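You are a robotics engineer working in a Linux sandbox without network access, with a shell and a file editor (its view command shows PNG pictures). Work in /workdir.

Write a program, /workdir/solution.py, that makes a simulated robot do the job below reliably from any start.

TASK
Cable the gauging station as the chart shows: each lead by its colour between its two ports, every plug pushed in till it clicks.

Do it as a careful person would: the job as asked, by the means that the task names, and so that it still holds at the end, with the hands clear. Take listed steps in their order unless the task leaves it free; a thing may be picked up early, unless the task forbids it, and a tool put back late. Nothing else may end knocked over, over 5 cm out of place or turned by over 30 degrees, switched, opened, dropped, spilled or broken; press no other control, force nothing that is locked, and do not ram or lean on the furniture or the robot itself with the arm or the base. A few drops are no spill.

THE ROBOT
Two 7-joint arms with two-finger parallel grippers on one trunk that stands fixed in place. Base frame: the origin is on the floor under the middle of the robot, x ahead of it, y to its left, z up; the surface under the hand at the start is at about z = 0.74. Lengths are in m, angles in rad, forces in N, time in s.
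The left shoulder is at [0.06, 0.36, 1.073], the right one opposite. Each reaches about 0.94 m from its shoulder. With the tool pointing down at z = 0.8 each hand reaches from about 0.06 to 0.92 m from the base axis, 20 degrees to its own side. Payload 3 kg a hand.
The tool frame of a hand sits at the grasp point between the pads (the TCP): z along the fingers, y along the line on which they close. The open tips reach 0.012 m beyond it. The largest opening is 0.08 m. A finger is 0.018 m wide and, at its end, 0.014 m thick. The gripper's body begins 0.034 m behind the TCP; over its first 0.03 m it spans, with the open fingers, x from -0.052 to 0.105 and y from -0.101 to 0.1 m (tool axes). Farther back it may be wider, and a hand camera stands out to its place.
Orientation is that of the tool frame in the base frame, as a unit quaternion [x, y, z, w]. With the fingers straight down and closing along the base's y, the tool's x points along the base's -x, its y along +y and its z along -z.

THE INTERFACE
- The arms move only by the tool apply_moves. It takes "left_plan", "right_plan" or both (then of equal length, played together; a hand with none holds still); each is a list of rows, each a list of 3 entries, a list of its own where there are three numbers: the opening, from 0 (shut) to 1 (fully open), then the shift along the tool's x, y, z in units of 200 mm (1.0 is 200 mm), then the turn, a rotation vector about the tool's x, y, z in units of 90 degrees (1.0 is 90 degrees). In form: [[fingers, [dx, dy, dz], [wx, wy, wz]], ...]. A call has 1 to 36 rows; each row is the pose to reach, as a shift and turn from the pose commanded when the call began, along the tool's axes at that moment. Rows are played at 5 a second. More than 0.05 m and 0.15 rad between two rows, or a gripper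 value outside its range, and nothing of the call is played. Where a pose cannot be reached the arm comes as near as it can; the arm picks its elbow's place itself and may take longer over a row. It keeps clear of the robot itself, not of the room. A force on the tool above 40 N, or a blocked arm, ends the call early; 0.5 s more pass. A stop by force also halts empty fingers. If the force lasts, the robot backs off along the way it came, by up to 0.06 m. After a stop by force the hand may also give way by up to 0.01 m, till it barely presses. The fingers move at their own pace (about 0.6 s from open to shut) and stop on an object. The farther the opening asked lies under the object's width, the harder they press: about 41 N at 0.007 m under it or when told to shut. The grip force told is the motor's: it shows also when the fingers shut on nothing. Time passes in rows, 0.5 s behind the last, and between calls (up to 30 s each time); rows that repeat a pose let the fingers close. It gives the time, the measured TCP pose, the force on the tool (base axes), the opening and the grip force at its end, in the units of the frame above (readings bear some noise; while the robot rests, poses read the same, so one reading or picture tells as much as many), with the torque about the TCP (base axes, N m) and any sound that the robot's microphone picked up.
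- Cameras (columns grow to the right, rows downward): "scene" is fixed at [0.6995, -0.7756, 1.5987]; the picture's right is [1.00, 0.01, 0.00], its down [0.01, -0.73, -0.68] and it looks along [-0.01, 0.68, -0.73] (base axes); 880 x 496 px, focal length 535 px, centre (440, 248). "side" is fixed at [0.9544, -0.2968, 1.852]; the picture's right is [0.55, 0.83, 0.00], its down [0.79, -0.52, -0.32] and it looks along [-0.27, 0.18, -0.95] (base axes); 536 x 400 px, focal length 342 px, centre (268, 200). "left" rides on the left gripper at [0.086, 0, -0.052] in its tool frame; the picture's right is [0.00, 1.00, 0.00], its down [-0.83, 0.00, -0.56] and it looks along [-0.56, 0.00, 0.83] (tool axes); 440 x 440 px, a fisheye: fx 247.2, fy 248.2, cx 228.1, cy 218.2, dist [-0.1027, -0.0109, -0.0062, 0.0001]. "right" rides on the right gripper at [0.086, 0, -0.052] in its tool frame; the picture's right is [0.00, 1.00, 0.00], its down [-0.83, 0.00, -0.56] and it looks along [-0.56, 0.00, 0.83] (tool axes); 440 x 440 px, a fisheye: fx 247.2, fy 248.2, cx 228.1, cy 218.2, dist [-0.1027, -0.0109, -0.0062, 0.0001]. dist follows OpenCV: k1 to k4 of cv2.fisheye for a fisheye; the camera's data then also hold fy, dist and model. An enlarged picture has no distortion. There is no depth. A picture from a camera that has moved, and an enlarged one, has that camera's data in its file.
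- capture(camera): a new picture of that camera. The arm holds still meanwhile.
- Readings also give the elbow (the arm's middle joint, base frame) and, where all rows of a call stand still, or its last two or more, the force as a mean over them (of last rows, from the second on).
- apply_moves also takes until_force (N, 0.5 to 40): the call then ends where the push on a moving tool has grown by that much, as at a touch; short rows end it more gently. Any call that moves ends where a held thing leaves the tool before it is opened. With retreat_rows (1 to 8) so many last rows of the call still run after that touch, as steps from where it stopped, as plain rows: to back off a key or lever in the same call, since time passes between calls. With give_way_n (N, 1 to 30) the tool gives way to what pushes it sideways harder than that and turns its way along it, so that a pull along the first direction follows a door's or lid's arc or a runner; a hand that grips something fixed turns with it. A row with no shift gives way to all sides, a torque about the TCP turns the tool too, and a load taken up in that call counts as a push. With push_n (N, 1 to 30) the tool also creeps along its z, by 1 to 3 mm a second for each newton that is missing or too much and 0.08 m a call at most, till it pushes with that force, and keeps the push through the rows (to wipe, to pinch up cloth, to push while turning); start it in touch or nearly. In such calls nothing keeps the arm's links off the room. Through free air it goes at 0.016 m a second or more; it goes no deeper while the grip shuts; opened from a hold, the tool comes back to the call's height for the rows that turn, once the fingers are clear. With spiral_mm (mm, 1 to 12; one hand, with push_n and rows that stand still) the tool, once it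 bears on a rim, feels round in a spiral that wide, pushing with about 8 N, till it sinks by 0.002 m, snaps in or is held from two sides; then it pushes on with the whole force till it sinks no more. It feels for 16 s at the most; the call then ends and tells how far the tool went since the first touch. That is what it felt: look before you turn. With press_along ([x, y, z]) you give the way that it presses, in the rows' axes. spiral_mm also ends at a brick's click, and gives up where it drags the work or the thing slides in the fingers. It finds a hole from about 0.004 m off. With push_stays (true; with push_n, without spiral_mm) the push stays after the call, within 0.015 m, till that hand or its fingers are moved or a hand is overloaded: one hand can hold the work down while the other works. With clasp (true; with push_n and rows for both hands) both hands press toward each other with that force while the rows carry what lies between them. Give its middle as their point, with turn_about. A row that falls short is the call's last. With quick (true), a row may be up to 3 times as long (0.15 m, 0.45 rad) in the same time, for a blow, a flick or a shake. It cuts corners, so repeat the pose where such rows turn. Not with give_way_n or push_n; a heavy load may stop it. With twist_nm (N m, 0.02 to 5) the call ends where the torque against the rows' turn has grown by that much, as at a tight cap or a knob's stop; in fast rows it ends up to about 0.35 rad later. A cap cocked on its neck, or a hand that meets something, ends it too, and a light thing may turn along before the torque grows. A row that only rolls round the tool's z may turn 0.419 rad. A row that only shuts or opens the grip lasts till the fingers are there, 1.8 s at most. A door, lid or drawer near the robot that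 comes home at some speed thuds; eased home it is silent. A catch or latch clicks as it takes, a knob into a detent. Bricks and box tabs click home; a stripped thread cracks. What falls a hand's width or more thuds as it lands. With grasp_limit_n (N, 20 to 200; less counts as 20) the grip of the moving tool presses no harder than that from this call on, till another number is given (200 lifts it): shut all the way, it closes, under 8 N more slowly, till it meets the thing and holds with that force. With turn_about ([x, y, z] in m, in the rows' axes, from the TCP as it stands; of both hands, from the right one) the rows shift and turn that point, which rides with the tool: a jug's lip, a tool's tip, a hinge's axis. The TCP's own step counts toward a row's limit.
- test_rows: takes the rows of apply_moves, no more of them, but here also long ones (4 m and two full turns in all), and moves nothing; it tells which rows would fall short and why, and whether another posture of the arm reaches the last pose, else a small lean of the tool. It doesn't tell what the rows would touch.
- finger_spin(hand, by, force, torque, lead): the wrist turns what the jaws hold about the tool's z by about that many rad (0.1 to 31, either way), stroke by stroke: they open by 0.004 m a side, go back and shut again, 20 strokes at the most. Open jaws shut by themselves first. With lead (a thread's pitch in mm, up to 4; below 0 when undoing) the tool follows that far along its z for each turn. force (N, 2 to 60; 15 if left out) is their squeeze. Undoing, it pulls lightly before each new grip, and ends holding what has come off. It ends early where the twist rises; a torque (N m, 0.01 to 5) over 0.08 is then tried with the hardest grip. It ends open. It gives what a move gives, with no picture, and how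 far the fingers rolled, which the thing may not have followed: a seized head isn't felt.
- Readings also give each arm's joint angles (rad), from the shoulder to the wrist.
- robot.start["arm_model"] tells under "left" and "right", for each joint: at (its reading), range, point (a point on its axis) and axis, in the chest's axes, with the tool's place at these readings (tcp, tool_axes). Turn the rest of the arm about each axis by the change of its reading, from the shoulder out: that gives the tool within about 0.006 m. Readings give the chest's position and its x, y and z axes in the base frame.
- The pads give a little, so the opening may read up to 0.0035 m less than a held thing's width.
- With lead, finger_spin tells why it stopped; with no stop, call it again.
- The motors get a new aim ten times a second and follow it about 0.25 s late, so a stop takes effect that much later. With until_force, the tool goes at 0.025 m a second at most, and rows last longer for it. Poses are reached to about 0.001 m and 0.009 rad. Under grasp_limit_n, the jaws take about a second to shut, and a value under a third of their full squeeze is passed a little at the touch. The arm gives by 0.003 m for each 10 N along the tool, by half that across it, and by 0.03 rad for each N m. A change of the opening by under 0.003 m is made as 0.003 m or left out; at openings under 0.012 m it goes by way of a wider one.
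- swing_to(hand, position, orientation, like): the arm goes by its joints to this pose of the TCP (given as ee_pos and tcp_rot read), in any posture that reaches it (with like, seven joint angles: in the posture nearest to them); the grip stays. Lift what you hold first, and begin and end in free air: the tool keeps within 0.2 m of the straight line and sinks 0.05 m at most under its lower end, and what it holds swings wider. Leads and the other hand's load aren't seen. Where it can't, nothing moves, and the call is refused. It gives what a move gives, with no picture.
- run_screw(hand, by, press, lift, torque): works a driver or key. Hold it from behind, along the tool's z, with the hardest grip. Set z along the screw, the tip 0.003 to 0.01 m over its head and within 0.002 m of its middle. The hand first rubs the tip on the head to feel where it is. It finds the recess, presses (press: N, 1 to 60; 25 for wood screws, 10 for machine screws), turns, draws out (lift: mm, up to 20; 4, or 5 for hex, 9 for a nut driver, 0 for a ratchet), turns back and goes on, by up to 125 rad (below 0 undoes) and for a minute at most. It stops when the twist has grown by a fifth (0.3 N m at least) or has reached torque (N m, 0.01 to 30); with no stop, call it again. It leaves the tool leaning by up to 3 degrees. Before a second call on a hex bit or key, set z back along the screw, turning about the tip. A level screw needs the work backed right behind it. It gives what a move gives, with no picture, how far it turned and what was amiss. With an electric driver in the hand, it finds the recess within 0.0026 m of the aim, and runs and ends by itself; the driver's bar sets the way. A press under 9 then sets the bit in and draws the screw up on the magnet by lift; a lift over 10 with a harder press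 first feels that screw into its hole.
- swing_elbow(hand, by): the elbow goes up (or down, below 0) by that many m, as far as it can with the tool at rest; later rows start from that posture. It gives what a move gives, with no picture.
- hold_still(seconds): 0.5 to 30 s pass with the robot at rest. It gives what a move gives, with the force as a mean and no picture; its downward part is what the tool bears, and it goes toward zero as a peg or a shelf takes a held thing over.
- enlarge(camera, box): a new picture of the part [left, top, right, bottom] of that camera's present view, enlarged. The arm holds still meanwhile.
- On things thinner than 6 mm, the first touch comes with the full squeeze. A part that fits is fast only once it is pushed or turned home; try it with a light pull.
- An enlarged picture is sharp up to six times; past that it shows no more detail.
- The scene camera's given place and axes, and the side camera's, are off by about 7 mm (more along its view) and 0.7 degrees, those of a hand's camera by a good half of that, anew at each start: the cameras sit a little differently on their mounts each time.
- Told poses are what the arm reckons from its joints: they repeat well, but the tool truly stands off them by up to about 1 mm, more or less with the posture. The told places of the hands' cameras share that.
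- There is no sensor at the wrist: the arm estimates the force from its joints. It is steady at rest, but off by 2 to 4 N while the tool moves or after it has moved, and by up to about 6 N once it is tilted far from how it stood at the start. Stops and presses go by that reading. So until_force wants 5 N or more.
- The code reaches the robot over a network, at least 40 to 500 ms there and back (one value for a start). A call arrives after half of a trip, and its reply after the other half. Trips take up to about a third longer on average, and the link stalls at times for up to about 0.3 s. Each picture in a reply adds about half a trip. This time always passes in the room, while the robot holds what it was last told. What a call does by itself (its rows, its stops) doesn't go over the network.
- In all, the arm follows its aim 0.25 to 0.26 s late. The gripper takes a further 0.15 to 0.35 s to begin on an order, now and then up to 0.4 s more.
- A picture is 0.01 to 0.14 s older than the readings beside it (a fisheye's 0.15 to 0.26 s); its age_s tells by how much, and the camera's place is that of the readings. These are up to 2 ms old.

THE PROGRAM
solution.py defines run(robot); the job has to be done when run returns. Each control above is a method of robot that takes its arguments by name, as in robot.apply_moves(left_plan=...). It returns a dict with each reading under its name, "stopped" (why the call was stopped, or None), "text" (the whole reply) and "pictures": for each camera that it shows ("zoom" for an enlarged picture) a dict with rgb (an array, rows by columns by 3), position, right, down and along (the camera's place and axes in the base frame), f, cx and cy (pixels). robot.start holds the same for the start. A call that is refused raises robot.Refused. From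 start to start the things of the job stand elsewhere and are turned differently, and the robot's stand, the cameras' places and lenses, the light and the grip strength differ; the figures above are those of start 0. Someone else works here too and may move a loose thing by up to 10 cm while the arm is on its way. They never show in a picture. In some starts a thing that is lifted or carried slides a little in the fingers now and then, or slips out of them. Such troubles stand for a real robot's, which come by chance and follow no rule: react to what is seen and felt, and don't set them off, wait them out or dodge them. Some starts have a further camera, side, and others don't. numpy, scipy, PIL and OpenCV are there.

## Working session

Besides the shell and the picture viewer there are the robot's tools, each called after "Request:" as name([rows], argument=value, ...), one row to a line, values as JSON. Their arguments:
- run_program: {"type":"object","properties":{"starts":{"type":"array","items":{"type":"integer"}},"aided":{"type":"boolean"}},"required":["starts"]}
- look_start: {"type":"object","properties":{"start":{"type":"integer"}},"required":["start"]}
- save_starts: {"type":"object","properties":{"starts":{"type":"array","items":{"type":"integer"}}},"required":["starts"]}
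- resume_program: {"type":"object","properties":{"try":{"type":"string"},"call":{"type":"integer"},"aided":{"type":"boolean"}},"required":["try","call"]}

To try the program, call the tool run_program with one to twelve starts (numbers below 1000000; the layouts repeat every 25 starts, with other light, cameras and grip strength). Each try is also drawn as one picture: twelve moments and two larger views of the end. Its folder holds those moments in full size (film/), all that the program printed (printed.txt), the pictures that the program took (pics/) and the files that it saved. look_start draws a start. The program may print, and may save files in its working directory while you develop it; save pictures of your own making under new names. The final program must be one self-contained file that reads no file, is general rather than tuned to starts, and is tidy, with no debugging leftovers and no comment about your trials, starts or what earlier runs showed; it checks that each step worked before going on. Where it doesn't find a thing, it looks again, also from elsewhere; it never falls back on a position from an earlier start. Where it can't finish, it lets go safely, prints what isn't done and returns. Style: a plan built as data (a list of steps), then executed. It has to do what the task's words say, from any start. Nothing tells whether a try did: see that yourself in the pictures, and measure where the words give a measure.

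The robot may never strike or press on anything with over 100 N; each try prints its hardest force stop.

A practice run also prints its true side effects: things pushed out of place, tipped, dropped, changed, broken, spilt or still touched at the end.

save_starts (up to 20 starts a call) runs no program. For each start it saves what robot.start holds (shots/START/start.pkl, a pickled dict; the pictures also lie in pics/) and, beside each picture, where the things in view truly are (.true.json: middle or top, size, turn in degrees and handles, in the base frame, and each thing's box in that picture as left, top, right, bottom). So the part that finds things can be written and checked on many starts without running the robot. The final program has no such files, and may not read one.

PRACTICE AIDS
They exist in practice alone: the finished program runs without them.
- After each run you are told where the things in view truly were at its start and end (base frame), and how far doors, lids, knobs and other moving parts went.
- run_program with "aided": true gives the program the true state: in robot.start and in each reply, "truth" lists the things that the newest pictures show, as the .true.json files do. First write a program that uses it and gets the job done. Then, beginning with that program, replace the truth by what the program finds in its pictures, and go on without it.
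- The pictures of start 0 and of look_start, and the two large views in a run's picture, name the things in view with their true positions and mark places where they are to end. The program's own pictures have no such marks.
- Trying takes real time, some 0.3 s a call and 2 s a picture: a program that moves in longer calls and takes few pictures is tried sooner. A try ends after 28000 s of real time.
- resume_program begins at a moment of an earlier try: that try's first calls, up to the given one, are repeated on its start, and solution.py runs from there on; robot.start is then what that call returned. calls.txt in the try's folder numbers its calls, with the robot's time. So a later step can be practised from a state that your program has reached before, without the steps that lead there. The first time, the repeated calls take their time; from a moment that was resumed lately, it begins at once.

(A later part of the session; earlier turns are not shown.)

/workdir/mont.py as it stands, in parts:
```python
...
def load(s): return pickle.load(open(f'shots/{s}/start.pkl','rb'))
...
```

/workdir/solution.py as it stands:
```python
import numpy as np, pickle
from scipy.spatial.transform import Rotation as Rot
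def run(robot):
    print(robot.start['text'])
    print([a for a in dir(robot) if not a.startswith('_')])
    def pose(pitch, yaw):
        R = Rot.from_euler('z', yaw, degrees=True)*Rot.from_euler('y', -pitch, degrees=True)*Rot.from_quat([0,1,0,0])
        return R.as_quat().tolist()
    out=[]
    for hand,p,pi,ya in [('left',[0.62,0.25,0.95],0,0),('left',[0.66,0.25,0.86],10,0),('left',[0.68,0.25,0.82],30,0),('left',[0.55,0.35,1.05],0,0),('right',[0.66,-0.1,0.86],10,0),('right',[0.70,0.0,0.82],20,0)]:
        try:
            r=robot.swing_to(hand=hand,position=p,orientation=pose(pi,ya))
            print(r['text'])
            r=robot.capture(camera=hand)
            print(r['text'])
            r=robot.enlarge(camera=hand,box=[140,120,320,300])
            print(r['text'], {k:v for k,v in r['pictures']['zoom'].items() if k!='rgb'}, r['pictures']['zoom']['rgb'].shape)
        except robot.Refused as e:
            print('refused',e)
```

View /workdir/v/a.png

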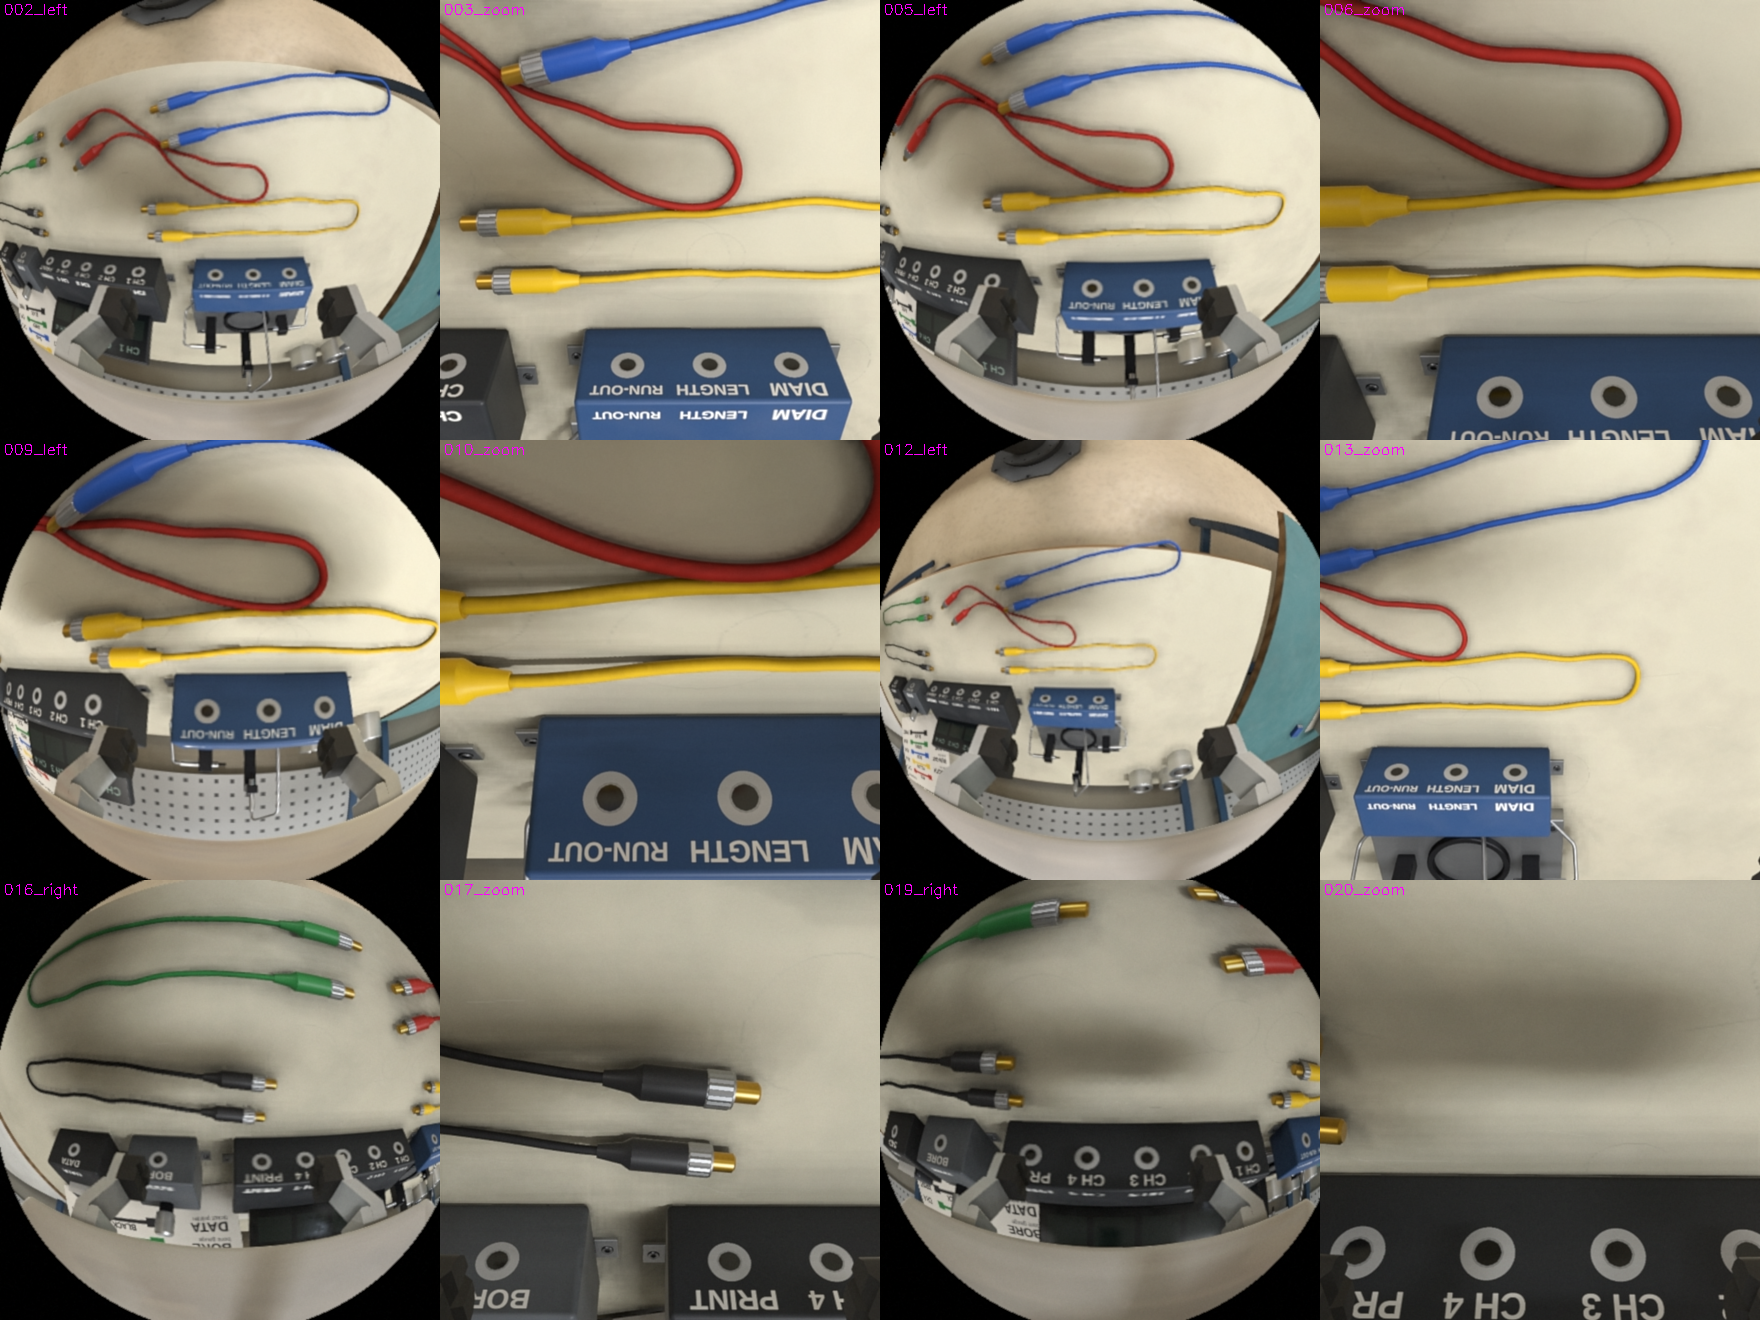

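```bash
cd /workdir; cat > lib0.py <<'E'
import numpy as np, cv2, pickle
from scipy.spatial.transform import Rotation as Rot
DOWN=Rot.from_quat([0,1,0,0])
def orient(yaw=0,pitch=0,roll=0):
    return Rot.from_euler('z',yaw,degrees=True)*Rot.from_euler('x',roll,degrees=True)*Rot.from_euler('y',-pitch,degrees=True)*DOWN
def project(cam,P):
    P=np.atleast_2d(P)-np.array(cam['position'])
    x,y,z=P@np.array(cam['right']),P@np.array(cam['down']),P@np.array(cam['along'])
    if cam.get('model')=='fisheye':
        r=np.hypot(x,y)+1e-12; t=np.arctan2(r,z); k=cam['dist']
        d=t*(1+k[0]*t**2+k[1]*t**4+k[2]*t**6+k[3]*t**8)
        return np.c_[cam['cx']+cam['f']*d*x/r,cam['cy']+cam['fy']*d*y/r]
    return np.c_[cam['cx']+cam['f']*x/z,cam['cy']+cam['f']*y/z]
class Arm:
    def __init__(s,robot,hand):
        s.robot,s.hand,s.r,s.open=robot,hand,robot.start,1.0
    @property
    def p(s): return np.array(s.r[s.hand+'_ee_pos'])
    @property
    def R(s): return Rot.from_quat(s.r[s.hand+'_tcp_rot'])
    def go(s,p,R=None,opening=None,step=0.04,hold=0,**kw):
        if opening is not None: s.open=opening
        R=R or s.R
        d=s.R.inv().apply(np.array(p)-s.p); w=(s.R.inv()*R).as_rotvec()
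        n=int(min(36-hold,max(1,np.ceil(np.linalg.norm(d)/step),np.ceil(np.linalg.norm(w)/0.13))))
        rows=[[s.open,(d*k/n/0.2).tolist(),(w*k/n/(np.pi/2)).tolist()] for k in range(1,n+1)]
        rows+=[rows[-1]]*hold
        s.r=s.robot.apply_moves(**{s.hand+'_plan':rows},**kw)
        return s.r
E
cat lib0.py > solution.py; cat >> solution.py <<'E'
def run(robot):
    L,R=Arm(robot,'left'),Arm(robot,'right')
    log=[]
    def shot(cam,box,tag):
        r=robot.enlarge(camera=cam,box=box) if box else robot.capture(camera=cam)
        pic=list(r['pictures'].values())[0]
        log.append((tag,cam,pic,{k:v for k,v in r.items() if k!='pictures'}))
    r=R.go([0.45,-0.45,1.05]); print(r['text'],list(r['pictures']))
    for y in (0.28,0.08):
      for p,o in [([0.66,y,0.90],(0,0,0)),([0.68,y+0.08,0.88],(-35,5,0)),([0.68,y-0.08,0.88],(35,5,0)),([0.70,y,0.83],(0,15,0)),([0.76,y,0.97],(0,-20,0))]:
        L.go(p,orient(*o),hold=1); shot('left',[110,130,350,370],'L')
    L.go([0.5,0.45,1.05],orient())
    for y in (0.0,-0.18):
      for p,o in [([0.66,y,0.90],(0,0,0)),([0.68,y+0.08,0.88],(-35,5,0)),([0.68,y-0.08,0.88],(35,5,0)),([0.70,y,0.83],(0,15,0)),([0.76,y,0.97],(0,-20,0))]:
        R.go(p,orient(*o),hold=1); shot('right',[110,130,350,370],'R')
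    sc=robot.start['pictures']['scene']
    for o in [(0,0,45),(90,45,0),(-90,-45,0),(180,0,-45)]:
        R.go([0.62,-0.15,1.05],orient(*o),opening=0.4,hold=1)
        u,v=project(sc,R.p+R.R.apply([0.01,0,-0.05]))[0]
        shot('scene',[int(u-130),int(max(0,v-73)),int(u+130),int(max(0,v-73)+146)],'G')
    pickle.dump(log,open('log.pkl','wb'))
E
```

```text
(no output)
```

Request:
run_program(starts=[0])

```text
start 0: the program ran to its end; ended at 72 s after 50 calls; force stops 0; side effects: none; picture: runs/004_start0/film.png
truly, at the start (base frame, m): red lead middle [0.627, 0.198, 0.743]; red plug middle [0.579, 0.06, 0.747], turned 22.0 degrees; red plug middle [0.617, 0.079, 0.747], turned 24.0 degrees; yellow lead middle [0.711, 0.324, 0.743]; yellow plug middle [0.694, 0.174, 0.747], turned -1.0 degrees; yellow plug middle [0.736, 0.175, 0.747], turned -1.0 degrees; blue lead middle [0.551, 0.351, 0.743]; blue plug middle [0.565, 0.2, 0.747], turned 11.0 degrees; blue plug middle [0.606, 0.21, 0.747], turned 9.0 degrees; green lead middle [0.579, -0.189, 0.743]; green plug middle [0.564, -0.038, 0.747], turned -5.0 degrees; green plug middle [0.606, -0.04, 0.747], turned -5.0 degrees; black lead middle [0.696, -0.242, 0.743]; black plug middle [0.695, -0.09, 0.747], turned -10.0 degrees; black plug middle [0.737, -0.096, 0.747], turned -10.0 degrees
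truly, at the end (base frame, m): red lead middle [0.627, 0.198, 0.743]; red plug middle [0.579, 0.06, 0.747], turned 22.0 degrees; red plug middle [0.617, 0.079, 0.747], turned 24.0 degrees; yellow lead middle [0.711, 0.324, 0.743]; yellow plug middle [0.694, 0.174, 0.747], turned -1.0 degrees; yellow plug middle [0.736, 0.175, 0.747], turned -1.0 degrees; blue lead middle [0.551, 0.351, 0.743]; blue plug middle [0.565, 0.2, 0.747], turned 11.0 degrees; blue plug middle [0.606, 0.21, 0.747], turned 9.0 degrees; green lead middle [0.579, -0.189, 0.743]; green plug middle [0.564, -0.038, 0.747], turned -5.0 degrees; green plug middle [0.606, -0.04, 0.747], turned -5.0 degrees; black lead middle [0.696, -0.242, 0.743]; black plug middle [0.695, -0.09, 0.747], turned -10.0 degrees; black plug middle [0.737, -0.096, 0.747], turned -10.0 degrees
clock: 2.5
left_ee_pos: [0.5222, 0.3243, 1.105]
left_tcp_rot: [0.0, 1.0, 0.0, 0.0]
left_contact_force: [0.0, 0.1, 0.3]
left_torque: [-0.09, -0.02, 0.02]
left_opening: 0.0802
left_grip_force: 0.0
left_joint angles: [-0.009, -0.279, 0.08, 2.285, 0.024, 1.134, 0.058]
left_elbow: [0.052, 0.3531, 1.399]
right_ee_pos: [0.4499, -0.4499, 1.0504]
right_tcp_rot: [-0.001, 1.0, 0.002, 0.0]
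right_contact_force: [-0.6, -0.3, 0.6]
right_torque: [0.08, 0.07, -0.08]
right_opening: 0.0802
right_grip_force: 0.0
right_joint angles: [0.049, -0.442, -0.265, 2.564, -0.129, 1.011, -0.126]
right_elbow: [-0.002, -0.3851, 1.3929]
right joints allow a turn about the tool's z of: [3.142, -4.189]
chest position: [-0.0001, 0.0, 1.0729]
chest axes: [[1.0, -0.0001, 0.0], [0.0001, 1.0, -0.0001], [0.0, 0.0001, 1.0]] []
```

```bash
cd /workdir; cat > a.py <<'E'
import pickle,cv2,numpy as np
log=pickle.load(open('runs/004_start0/log.pkl','rb'))
ims=[l[2]['rgb'][:,:,::-1] for l in log if l[0]!='G']
print([i.shape for i in ims][:3])
ims=[cv2.resize(i,(360,360)) for i in ims]
cv2.imwrite('v/a.png',np.vstack([np.hstack(ims[i:i+5]) for i in range(0,20,5)]))
ims=[l[2]['rgb'][:,:,::-1] for l in log if l[0]=='G']
print([i.shape for i in ims])
ims=[cv2.resize(i,(880,496)) for i in ims]
cv2.imwrite('v/b.png',np.vstack([np.hstack(ims[i:i+2]) for i in range(0,4,2)]))
E
python3 a.py
```

```text
[(440, 440, 3), (440, 440, 3), (440, 440, 3)]
[(496, 880, 3), (496, 880, 3), (496, 880, 3), (496, 880, 3)]
```

View /workdir/v/a.png

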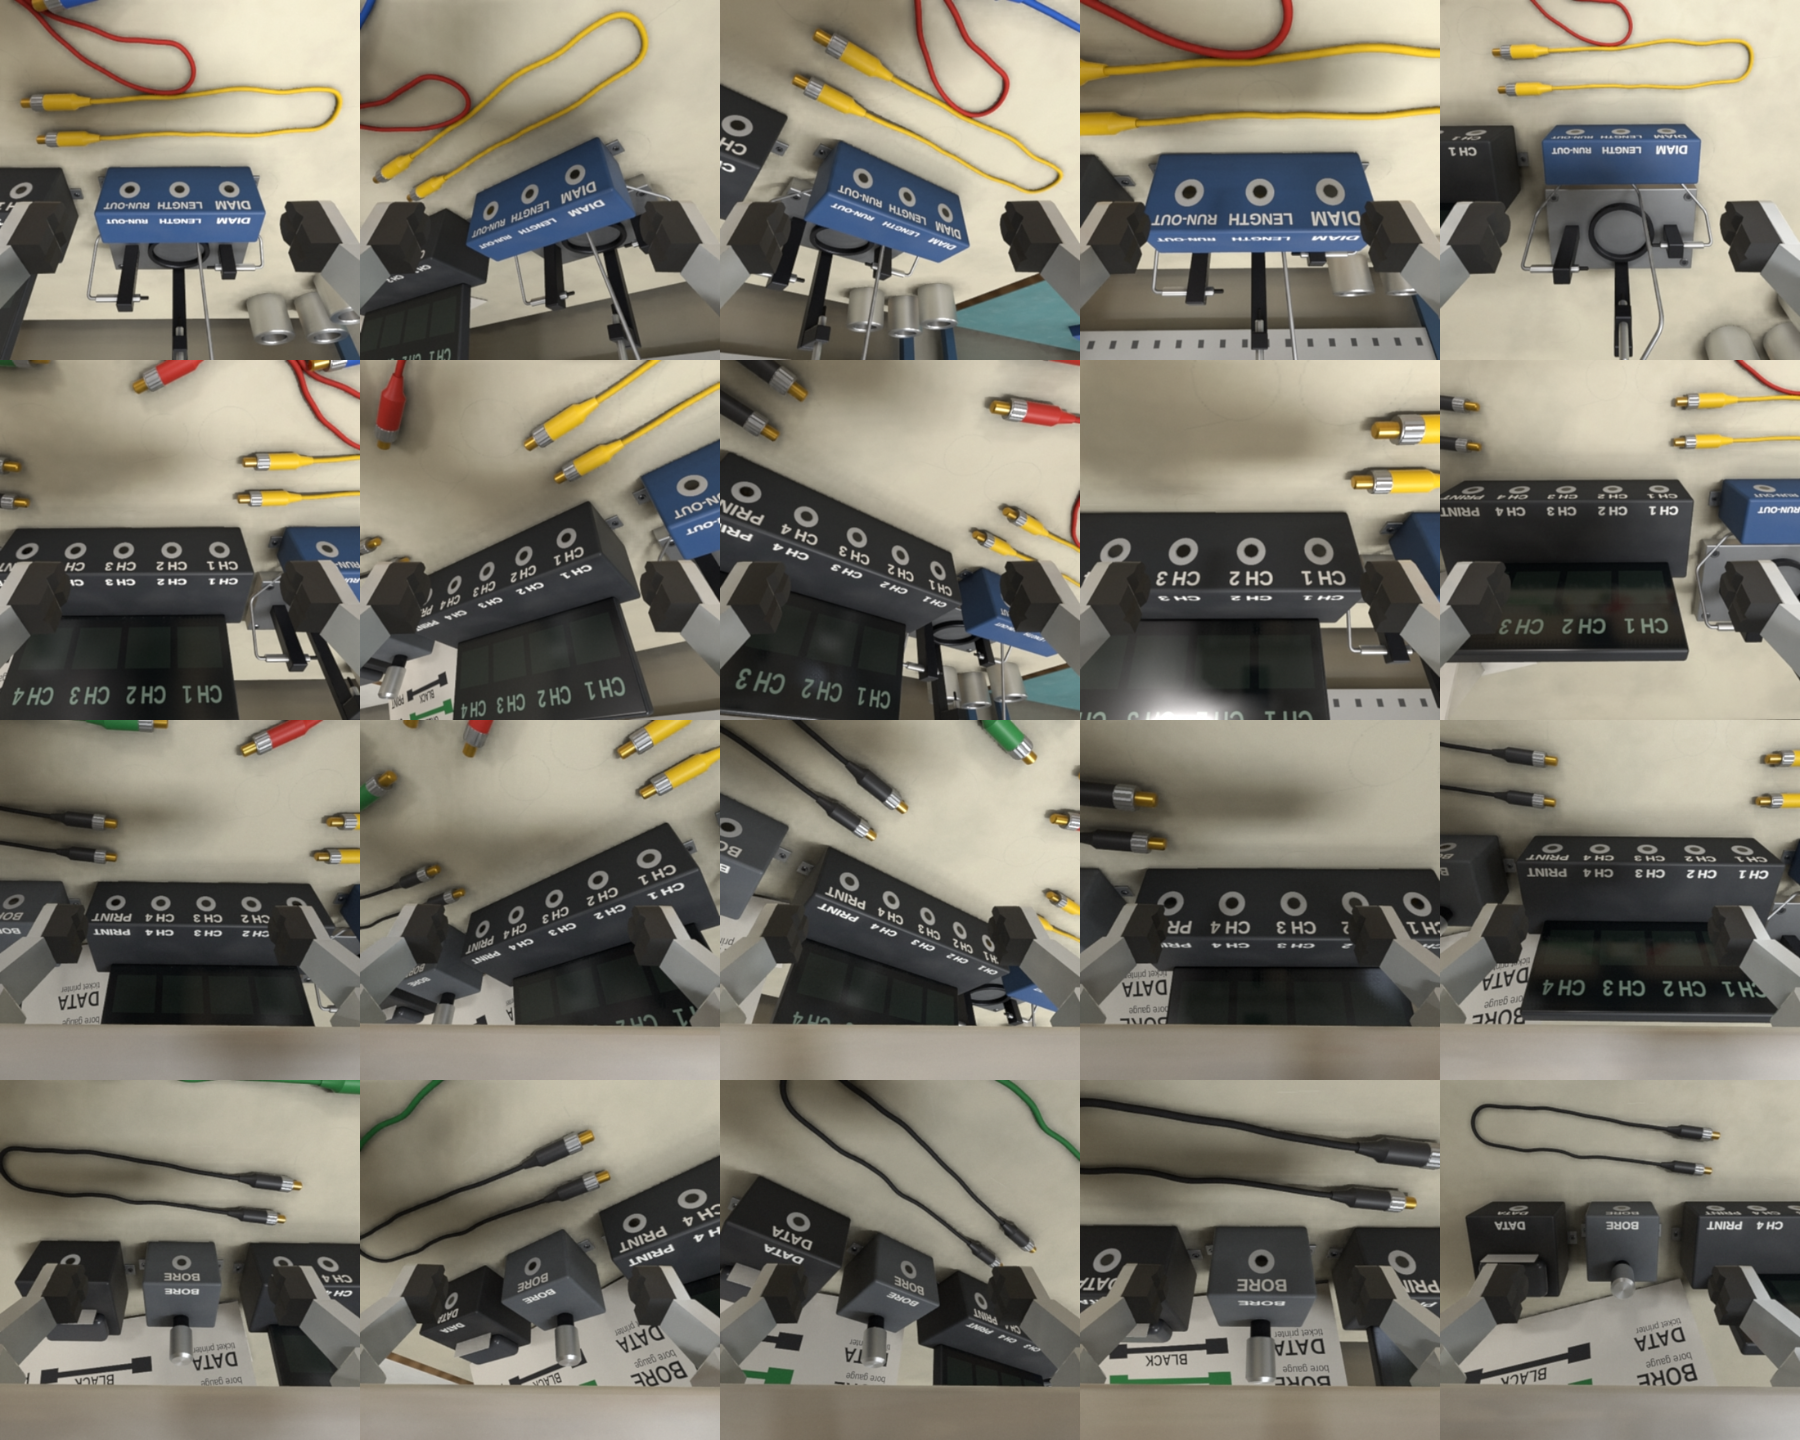

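View /workdir/v/b.png

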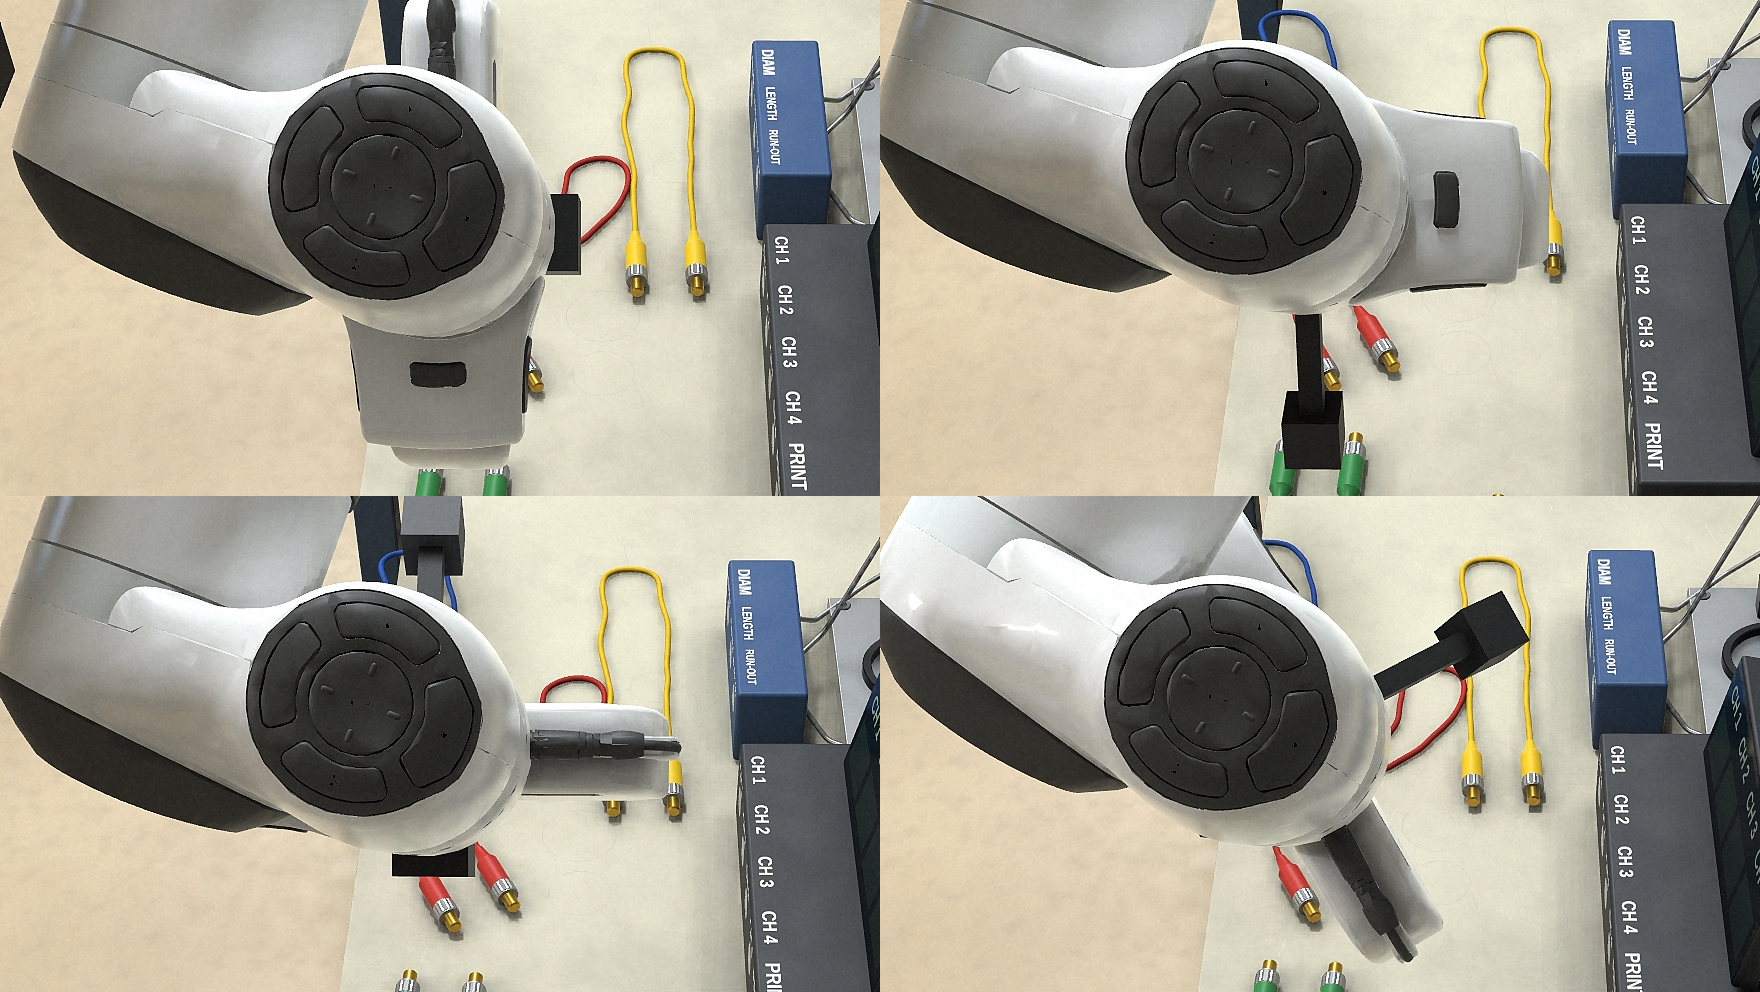

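```bash
cd /workdir; cat > a.py <<'E'
import pickle,cv2,numpy as np
from lib0 import *
from scipy.optimize import least_squares
log=[l for l in pickle.load(open('runs/004_start0/log.pkl','rb')) if l[0]!='G']
def rings(rgb):
    g=rgb.min(2).astype(np.float32); g=cv2.resize(g,None,fx=3,fy=3,interpolation=cv2.INTER_CUBIC)
    out=[]
    m=(g>95).astype(np.uint8)
    cs,h=cv2.findContours(m,cv2.RETR_CCOMP,cv2.CHAIN_APPROX_NONE)
    for c,hh in zip(cs,h[0]):
        if hh[3]<0 and hh[2]>=0 and len(c)>60:
            e=cv2.fitEllipse(c); A=np.pi*e[1][0]*e[1][1]/4
            ci=cs[hh[2]]
            if len(ci)>10 and abs(cv2.contourArea(c)/A-1)<0.012 and 0.1<cv2.contourArea(ci)/A<0.33:
                out.append(((np.array(e[0])+.5)/3-.5,np.array(e[1])/3,cv2.contourArea(ci)/A))
    return out
def ray(c,uv):
    d=c['right']*(uv[0]-c['cx'])/c['f']+c['down']*(uv[1]-c['cy'])/c['f']+c['along']; return d/np.linalg.norm(d)
obs=[]
for i,(t,h,c,r) in enumerate(log):
    s=''
    for uv,ax,fr in rings(c['rgb']):
        d=ray(c,uv); P=c['position']+d*(0.767-c['position'][2])/d[2]
        s+=f' ({P[0]:.3f},{P[1]:.3f} d{max(ax)/c["f"]*((P-c["position"])@c["along"])*1000:.1f} {fr**.5:.2f})'
        obs.append((i,h,uv,P))
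    print(i,s)
ys=np.array([o[3][1] for o in obs]); order=np.sort(ys); cuts=(order[1:]+order[:-1])[np.diff(order)>0.012]/2
ids=np.searchsorted(cuts,ys); n=ids.max()+1; print(n)
P0=np.array([np.mean([o[3] for o,k in zip(obs,ids) if k==j],0) for j in range(n)])
def cam(c,x):
    M=np.c_[c['right'],c['down'],c['along']]; M2=M@Rot.from_rotvec(x[3:]).as_matrix()
    return dict(c,position=c['position']+M@x[:3],right=M2[:,0],down=M2[:,1],along=M2[:,2])
def res(x):
    P=x[12:].reshape(-1,3)
    return np.r_[np.concatenate([project(cam(log[i][2],x[:6] if h=='left' else x[6:12]),P[k])[0]-uv for (i,h,uv,_),k in zip(obs,ids)]), x[:12]/np.array([.004]*3+[.007]*3+[.004]*3+[.007]*3)*0.5]
s=least_squares(res,np.r_[np.zeros(12),P0.ravel()],loss='soft_l1',x_scale=0.001)
np.set_printoptions(precision=4,suppress=True)
print(s.x[:12]); print(s.x[12:].reshape(-1,3)); print(np.std(s.fun[:-12]))
for i in range(20): print(i,np.round([s.fun[2*j:2*j+2] for j,o in enumerate(obs) if o[0]==i],1).tolist())
pickle.dump(([cam(l[2],s.x[:6] if l[1]=='left' else s.x[6:12]) for l in log],s.x[12:].reshape(-1,3)),open('cal0.pkl','wb'))
E
python3 a.py
```

```text
0  (0.792,0.113 d26.2 0.50) (0.791,0.231 d22.5 0.50) (0.791,0.284 d22.0 0.49) (0.790,0.338 d22.8 0.48)
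1  (0.790,0.222 d23.3 0.54) (0.790,0.277 d22.2 0.54) (0.790,0.331 d21.5 0.55)
2  (0.791,0.346 d24.1 0.47) (0.791,0.292 d23.1 0.48) (0.792,0.238 d22.3 0.49) (0.792,0.119 d25.5 0.52)
3  (0.800,0.226 d24.9 0.50) (0.799,0.284 d23.4 0.50) (0.798,0.341 d24.9 0.50)
4  (0.783,0.116 d24.1 0.43) (0.782,0.232 d21.7 0.33)
5  (0.792,-0.079 d25.5 0.54) (0.791,-0.027 d24.0 0.51) (0.791,0.025 d22.5 0.50) (0.791,0.077 d21.8 0.49) (0.790,0.128 d22.3 0.49) (0.790,0.245 d26.1 0.49)
6  (0.790,-0.035 d24.5 0.51) (0.790,0.017 d23.4 0.52) (0.790,0.069 d22.5 0.53) (0.790,0.121 d21.6 0.53) (0.789,0.240 d25.4 0.50)
7  (0.791,0.137 d23.5 0.50) (0.791,0.085 d22.7 0.49) (0.792,0.033 d22.0 0.50) (0.792,-0.020 d22.5 0.51) (0.792,-0.072 d24.7 0.53)
8  (0.799,0.021 d25.0 0.50) (0.798,0.131 d24.3 0.52) (0.799,0.076 d23.2 0.50)
9  (0.782,-0.025 d22.5 0.50) (0.782,0.026 d21.7 0.47) (0.782,0.077 d21.4 0.43) (0.782,0.128 d21.8 0.40) (0.781,0.243 d25.1 0.32)
10  (0.780,0.078 d21.0 0.52) (0.779,0.031 d19.9 0.53) (0.779,-0.017 d19.7 0.53) (0.778,-0.064 d19.9 0.57)
11  (0.780,-0.016 d20.1 0.55) (0.781,0.031 d19.7 0.54) (0.781,0.078 d19.8 0.53) (0.782,0.126 d21.2 0.52)
12  (0.780,0.125 d22.9 0.48) (0.780,0.077 d21.9 0.47) (0.779,0.030 d21.1 0.48) (0.779,-0.018 d20.2 0.49) (0.778,-0.065 d19.7 0.51)
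13  (0.784,0.127 d23.7 0.54) (0.783,0.031 d19.9 0.55) (0.782,-0.017 d19.4 0.56)
14  (0.779,0.127 d22.4 0.47) (0.779,0.079 d21.0 0.47) (0.779,0.031 d20.0 0.49) (0.778,-0.016 d19.6 0.54)
15  (0.802,-0.168 d10.3 0.54) (0.780,-0.018 d23.7 0.51) (0.779,-0.174 d19.8 0.54)
16  (0.779,-0.290 d21.5 0.56) (0.803,-0.186 d10.6 0.57) (0.781,-0.066 d20.4 0.54) (0.782,-0.019 d23.2 0.51)
17  (0.780,-0.066 d21.7 0.56) (0.779,-0.174 d20.0 0.57) (0.778,-0.293 d20.2 0.55)
18  (0.781,-0.174 d19.5 0.55) (0.779,-0.291 d22.6 0.54)
19  (0.778,-0.065 d21.0 0.46) (0.778,-0.017 d22.7 0.37)
10
[ 0.0022  0.0017  0.0076 -0.0004 -0.0041  0.0052 -0.0003  0.0039 -0.009
 -0.0042 -0.005  -0.0056]
[[ 0.7793 -0.2949  0.7755]
 [ 0.7833 -0.1743  0.7738]
 [ 0.7801 -0.0662  0.7755]
 [ 0.7803 -0.0182  0.7752]
 [ 0.7804  0.0299  0.7752]
 [ 0.7805  0.0779  0.7751]
 [ 0.7805  0.1257  0.7753]
 [ 0.781   0.2347  0.7749]
 [ 0.7812  0.2847  0.7748]
 [ 0.7816  0.3347  0.7747]]
2.0371482804169228
0 [[0.1, 0.1], [-0.2, 0.0], [-0.3, 0.1], [-0.2, 0.2]]
1 [[0.3, 0.3], [0.1, 0.2], [0.0, 0.2]]
2 [[0.1, -0.2], [0.1, -0.1], [0.1, -0.1], [0.5, 0.4]]
3 [[0.2, -0.2], [0.1, -0.1], [0.1, -0.1]]
4 [[-0.0, -0.7], [-0.6, -0.2]]
5 [[-0.1, -0.3], [-0.0, -0.4], [0.0, -0.3], [-0.0, -0.3], [0.0, -0.1], [0.3, -0.1]]
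6 [[0.1, 0.2], [-0.0, 0.3], [-0.0, 0.1], [-0.2, 0.3], [-0.0, -0.0]]
7 [[0.5, -0.1], [0.3, -0.2], [0.2, -0.1], [0.1, -0.2], [-0.1, -0.0]]
8 [[-0.1, 0.1], [-0.0, 0.2], [-0.1, 0.0]]
9 [[-0.4, 0.2], [-0.4, 0.2], [-0.4, 0.2], [-0.3, 0.2], [-0.1, 0.3]]
10 [[0.2, -0.0], [0.2, 0.1], [0.1, 0.1], [-0.1, 0.1]]
11 [[0.2, -0.1], [0.3, -0.1], [0.3, -0.1], [0.1, -0.0]]
12 [[0.4, 0.1], [0.2, 0.1], [0.2, 0.2], [0.0, 0.1], [-0.1, 0.3]]
13 [[-0.7, -0.2], [-0.0, -0.3], [-0.3, -0.3]]
14 [[-0.1, 0.3], [-0.2, 0.3], [-0.2, 0.2], [-0.3, 0.3]]
15 [[-4.8, -16.1], [-0.0, 0.1], [0.8, 1.3]]
16 [[-0.2, -0.1], [-1.0, -17.9], [0.2, -0.0], [0.3, -0.3]]
17 [[-0.1, -0.3], [-1.9, 0.5], [-0.1, -0.3]]
18 [[1.7, 0.6], [0.3, 0.3]]
19 [[0.2, -0.0], [0.3, 0.0]]
```

```bash
cd /workdir; cat > a.py <<'E'
import pickle,cv2,numpy as np
from lib0 import *
cams,P=pickle.load(open('cal0.pkl','rb'))
def rect(c,o,u,v,w,h,s=0.0005):
    gx,gy=np.meshgrid(np.arange(w)*s,np.arange(h)*s)
    uv=project(c,np.array(o)+gx.reshape(-1,1)*np.array(u)+gy.reshape(-1,1)*np.array(v)).reshape(h,w,2).astype(np.float32)
    im=cv2.remap(c['rgb'][:,:,::-1],uv[...,0],uv[...,1],cv2.INTER_CUBIC)
    im=(255*(im/255.)**0.7).astype(np.uint8)
    for k in range(0,w,20): cv2.line(im,(k,0),(k,10 if k%100 else 25),(0,0,255))
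    for k in range(0,h,20): 
        for x in range(0,w,200): cv2.line(im,(x,k),(x+(8 if k%100 else 25),k),(0,0,255))
    return im
rows=[]
for a,ya,b,yb in [(0,0.4,5,0.2),(12,0.15,17,-0.0)]:
    rows.append(np.hstack([rect(cams[a],[0.7805,ya,0.84],[0,-1,0],[0,0,-1],800,220),rect(cams[b],[0.7805,yb,0.84],[0,-1,0],[0,0,-1],800,220)]))
for a,ya,za,b,yb,zb in [(4,0.4,0.80,14,0.2,0.80),(19,0.0,0.80,15,0.0,0.80)]:
    rows.append(np.hstack([rect(cams[a],[0.93,ya,za],[0,-1,0],[-1,0,0],800,360),rect(cams[b],[0.93,yb,zb],[0,-1,0],[-1,0,0],800,360)]))
cv2.imwrite('v/a.png',np.vstack(rows))
E
python3 a.py
```

```text
(no output)
```

View /workdir/v/a.png

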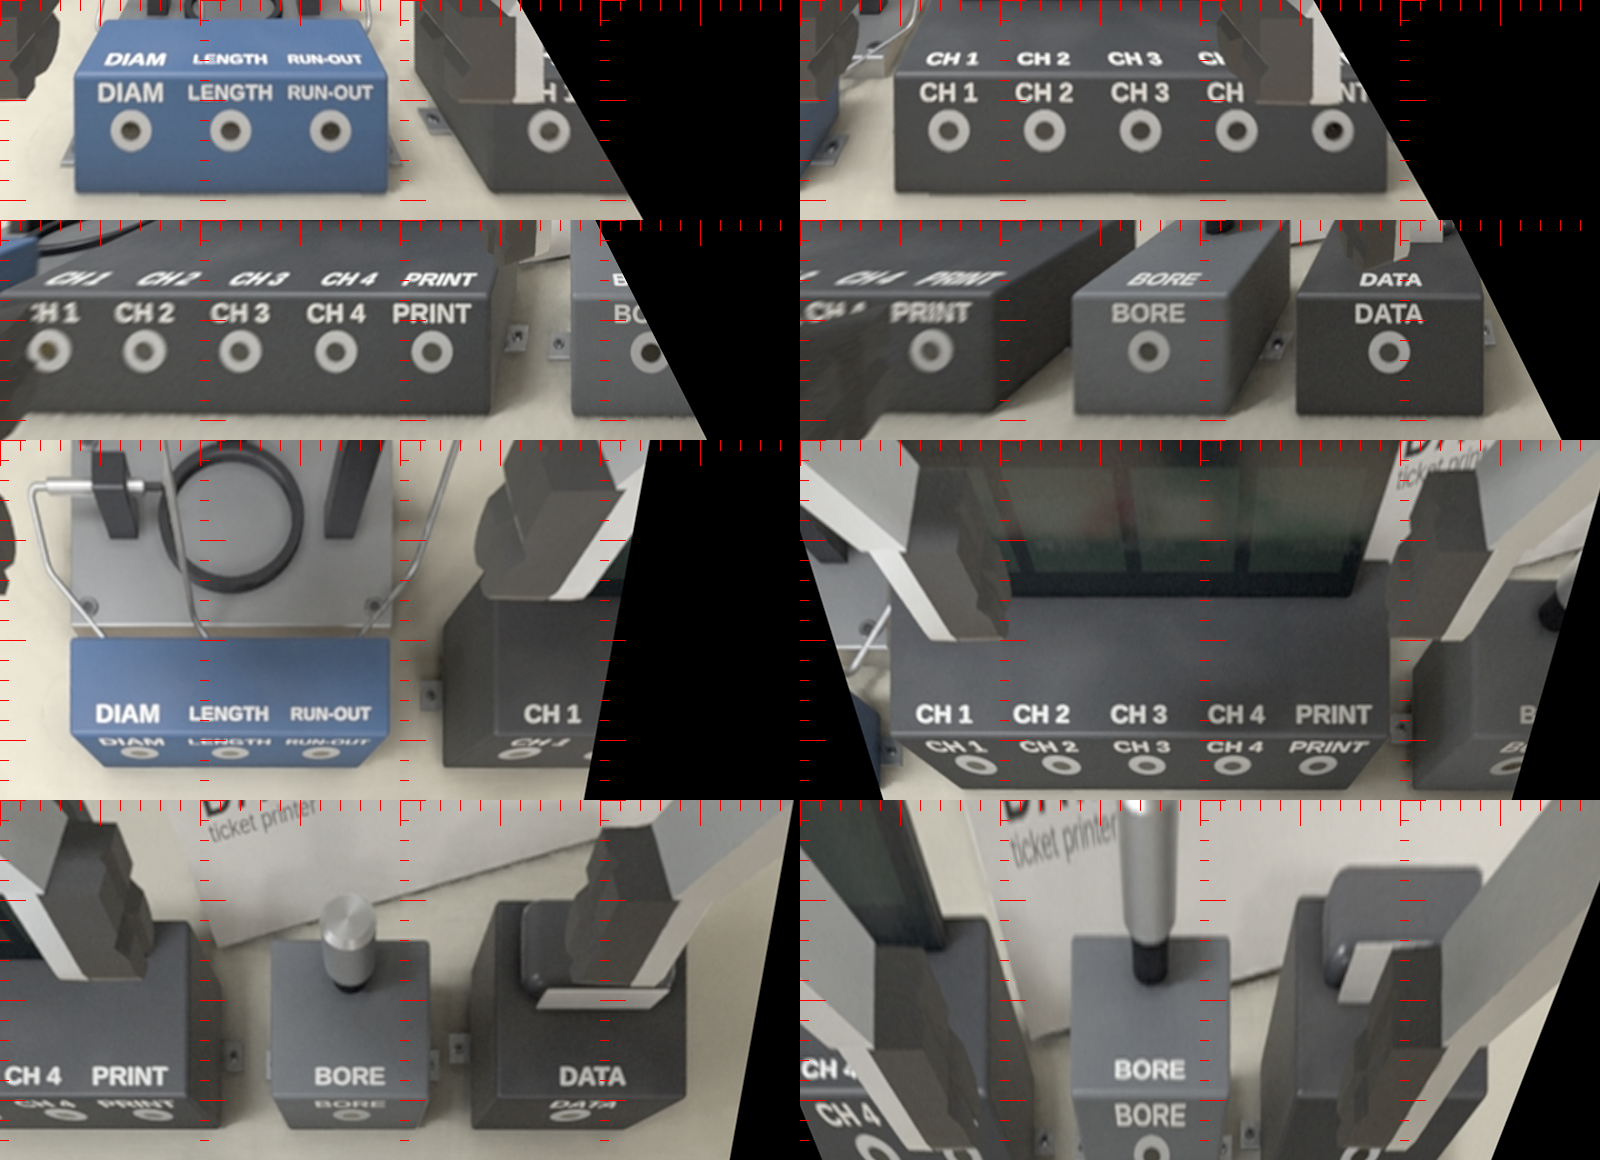

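```bash
cd /workdir; cat lib0.py > solution.py; cat >> solution.py <<'E'
def run(robot):
    L,R=Arm(robot,'left'),Arm(robot,'right')
    log=[]
    def shot(cam,box,tag):
        r=robot.enlarge(camera=cam,box=box) if box else robot.capture(camera=cam)
        pic=list(r['pictures'].values())[0]
        log.append((tag,cam,pic,{k:v for k,v in r.items() if k!='pictures'}))
    sc=robot.start['pictures']['scene']
    P=np.array([0.62,-0.2,1.0]); v=P-sc['position']; v/=np.linalg.norm(v)
    z=np.array([0,0,-1.])+v*v[2]; z/=np.linalg.norm(z)
    for x in [np.cross(v,z),v]:
        M=np.c_[x,np.cross(z,x),z]
        R.go(P,Rot.from_matrix(M),opening=0.35,hold=3)
        u,w=project(sc,R.p+R.R.apply([0.0,0,-0.05]))[0]
        shot('scene',[int(u-130),int(w-73),int(u+130),int(w+73)],'G')
        u,w=project(sc,R.p+R.R.apply([0.0,0,-0.015]))[0]
        shot('scene',[int(u-65),int(w-36),int(u+65),int(w+37)],'G')
    R.go([0.62,-0.45,0.95],orient(),hold=1)
    for op,o in [(0.2,(0,0,0)),(0.2,(0,0,10)),(0.2,(0,0,20)),(0.2,(0,0,-20)),(0.2,(0,0,30)),(0.2,(0,0,-30)),(0.2,(0,0,40)),(0.2,(0,10,0)),(0.2,(0,20,0)),(0.2,(0,30,0)),(0.2,(0,-20,0)),(0.2,(0,-40,0)),(0.4,(0,0,0)),(0.4,(0,0,20))]:
        R.go([0.62,-0.48,0.795],orient(*o),opening=op,hold=1)
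        r=R.go([0.62,-0.48,0.745],step=0.003,until_force=6)
        print(op,o,r['stopped'],r['right_ee_pos'],r['right_contact_force'],r['right_torque'],r['right_opening'])
        R.go([0.62,-0.48,0.8])
    print(r['text'])
    pickle.dump(log,open('log.pkl','wb'))
E
```

```text
(no output)
```

Request:
run_program(starts=[0])

```text
start 0: the program ran to its end; ended at 102 s after 49 calls; force stops 2, the hardest at 40 N; side effects: none; picture: runs/005_start0/film.png
truly, at the start (base frame, m): red lead middle [0.627, 0.198, 0.743]; red plug middle [0.579, 0.06, 0.747], turned 22.0 degrees; red plug middle [0.617, 0.079, 0.747], turned 24.0 degrees; yellow lead middle [0.711, 0.324, 0.743]; yellow plug middle [0.694, 0.174, 0.747], turned -1.0 degrees; yellow plug middle [0.736, 0.175, 0.747], turned -1.0 degrees; blue lead middle [0.551, 0.351, 0.743]; blue plug middle [0.565, 0.2, 0.747], turned 11.0 degrees; blue plug middle [0.606, 0.21, 0.747], turned 9.0 degrees; green lead middle [0.579, -0.189, 0.743]; green plug middle [0.564, -0.038, 0.747], turned -5.0 degrees; green plug middle [0.606, -0.04, 0.747], turned -5.0 degrees; black lead middle [0.696, -0.242, 0.743]; black plug middle [0.695, -0.09, 0.747], turned -10.0 degrees; black plug middle [0.737, -0.096, 0.747], turned -10.0 degrees
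truly, at the end (base frame, m): red lead middle [0.627, 0.198, 0.743]; red plug middle [0.579, 0.06, 0.747], turned 22.0 degrees; red plug middle [0.617, 0.079, 0.747], turned 24.0 degrees; yellow lead middle [0.711, 0.324, 0.743]; yellow plug middle [0.694, 0.174, 0.747], turned -1.0 degrees; yellow plug middle [0.736, 0.175, 0.747], turned -1.0 degrees; blue lead middle [0.551, 0.351, 0.743]; blue plug middle [0.565, 0.2, 0.747], turned 11.0 degrees; blue plug middle [0.606, 0.21, 0.747], turned 9.0 degrees; green lead middle [0.579, -0.189, 0.743]; green plug middle [0.564, -0.038, 0.747], turned -5.0 degrees; green plug middle [0.606, -0.04, 0.747], turned -5.0 degrees; black lead middle [0.696, -0.242, 0.743]; black plug middle [0.695, -0.09, 0.747], turned -10.0 degrees; black plug middle [0.737, -0.096, 0.747], turned -10.0 degrees
] [0.14, 0.23, 0.09] 0.0163
0.2 (0, 20, 0) stopped in row 16 (right hand): the force on the tool passed its limit at 40 N (the readings are from after the stop); the commanded pose is now the measured one [0.6191, -0.4798, 0.7543] [-2.2, -1.1, 2.0] [0.27, -0.06, 0.07] 0.0163
0.2 (0, 30, 0) stopped in row 16 (right hand): the force on the tool changed by as much as was asked; the commanded pose now lies on the row's line, as far along as the tool got [0.6204, -0.4802, 0.7545] [-1.8, -1.3, 0.3] [0.04, -0.18, 0.11] 0.0163
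0.2 (0, -20, 0) stopped in row 16 (right hand): the force on the tool changed by as much as was asked; the commanded pose now lies on the row's line, as far along as the tool got [0.6208, -0.4805, 0.7544] [-0.9, 1.3, 2.7] [-0.18, -0.18, 0.16] 0.0163
0.2 (0, -40, 0) stopped in row 16 (right hand): the force on the tool changed by as much as was asked; the commanded pose now lies on the row's line, as far along as the tool got [0.6205, -0.4797, 0.7551] [1.9, -0.8, 2.1] [0.18, 0.01, 0.14] 0.0163
0.4 (0, 0, 0) stopped in row 16 (right hand): the force on the tool passed its limit at 40 N (the readings are from after the stop); the commanded pose is now the measured one [0.6198, -0.4798, 0.752] [-1.1, -1.3, 0.0] [0.07, -0.09, 0.29] 0.0323
0.4 (0, 0, 20) stopped in row 13 (right hand): the force on the tool changed by as much as was asked; the commanded pose now lies on the row's line, as far along as the tool got [0.62, -0.4793, 0.7616] [-1.9, -0.7, 0.1] [0.07, -0.11, -0.05] 0.0323
clock: 100.8
left_ee_pos: [0.522, 0.3241, 1.105]
left_tcp_rot: [0.0, 1.0, 0.0, 0.0]
left_contact_force: [0.6, 0.7, -1.7]
left_torque: [-0.14, 0.1, 0.0]
left_opening: 0.0802
left_grip_force: 0.0
left_joint angles: [-0.009, -0.279, 0.08, 2.285, 0.024, 1.134, 0.058]
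left_elbow: [0.052, 0.3531, 1.399]
right_ee_pos: [0.62, -0.4793, 0.7616]
right_tcp_rot: [-0.002, 0.985, 0.172, -0.003]
right_contact_force: [-1.9, -0.7, 0.1]
right_torque: [0.07, -0.11, -0.05]
right_opening: 0.0323
right_grip_force: 0.1
right_joint angles: [-0.157, 0.656, -0.11, 1.983, 0.641, 0.707, -0.787]
right_elbow: [0.3129, -0.4091, 1.2731]
right joints allow a turn about the tool's z of: [3.142, -3.84]
chest position: [-0.0001, -0.0001, 1.0729]
chest axes: [[1.0, 0.0, 0.0], [0.0, 1.0, 0.0], [0.0, 0.0, 1.0]]
stops so far: 2, the hardest at 40 N
stopped in row 13 (right hand): the force on the tool changed by as much as was asked; the commanded pose now lies on the row's line, as far along as the tool got
```

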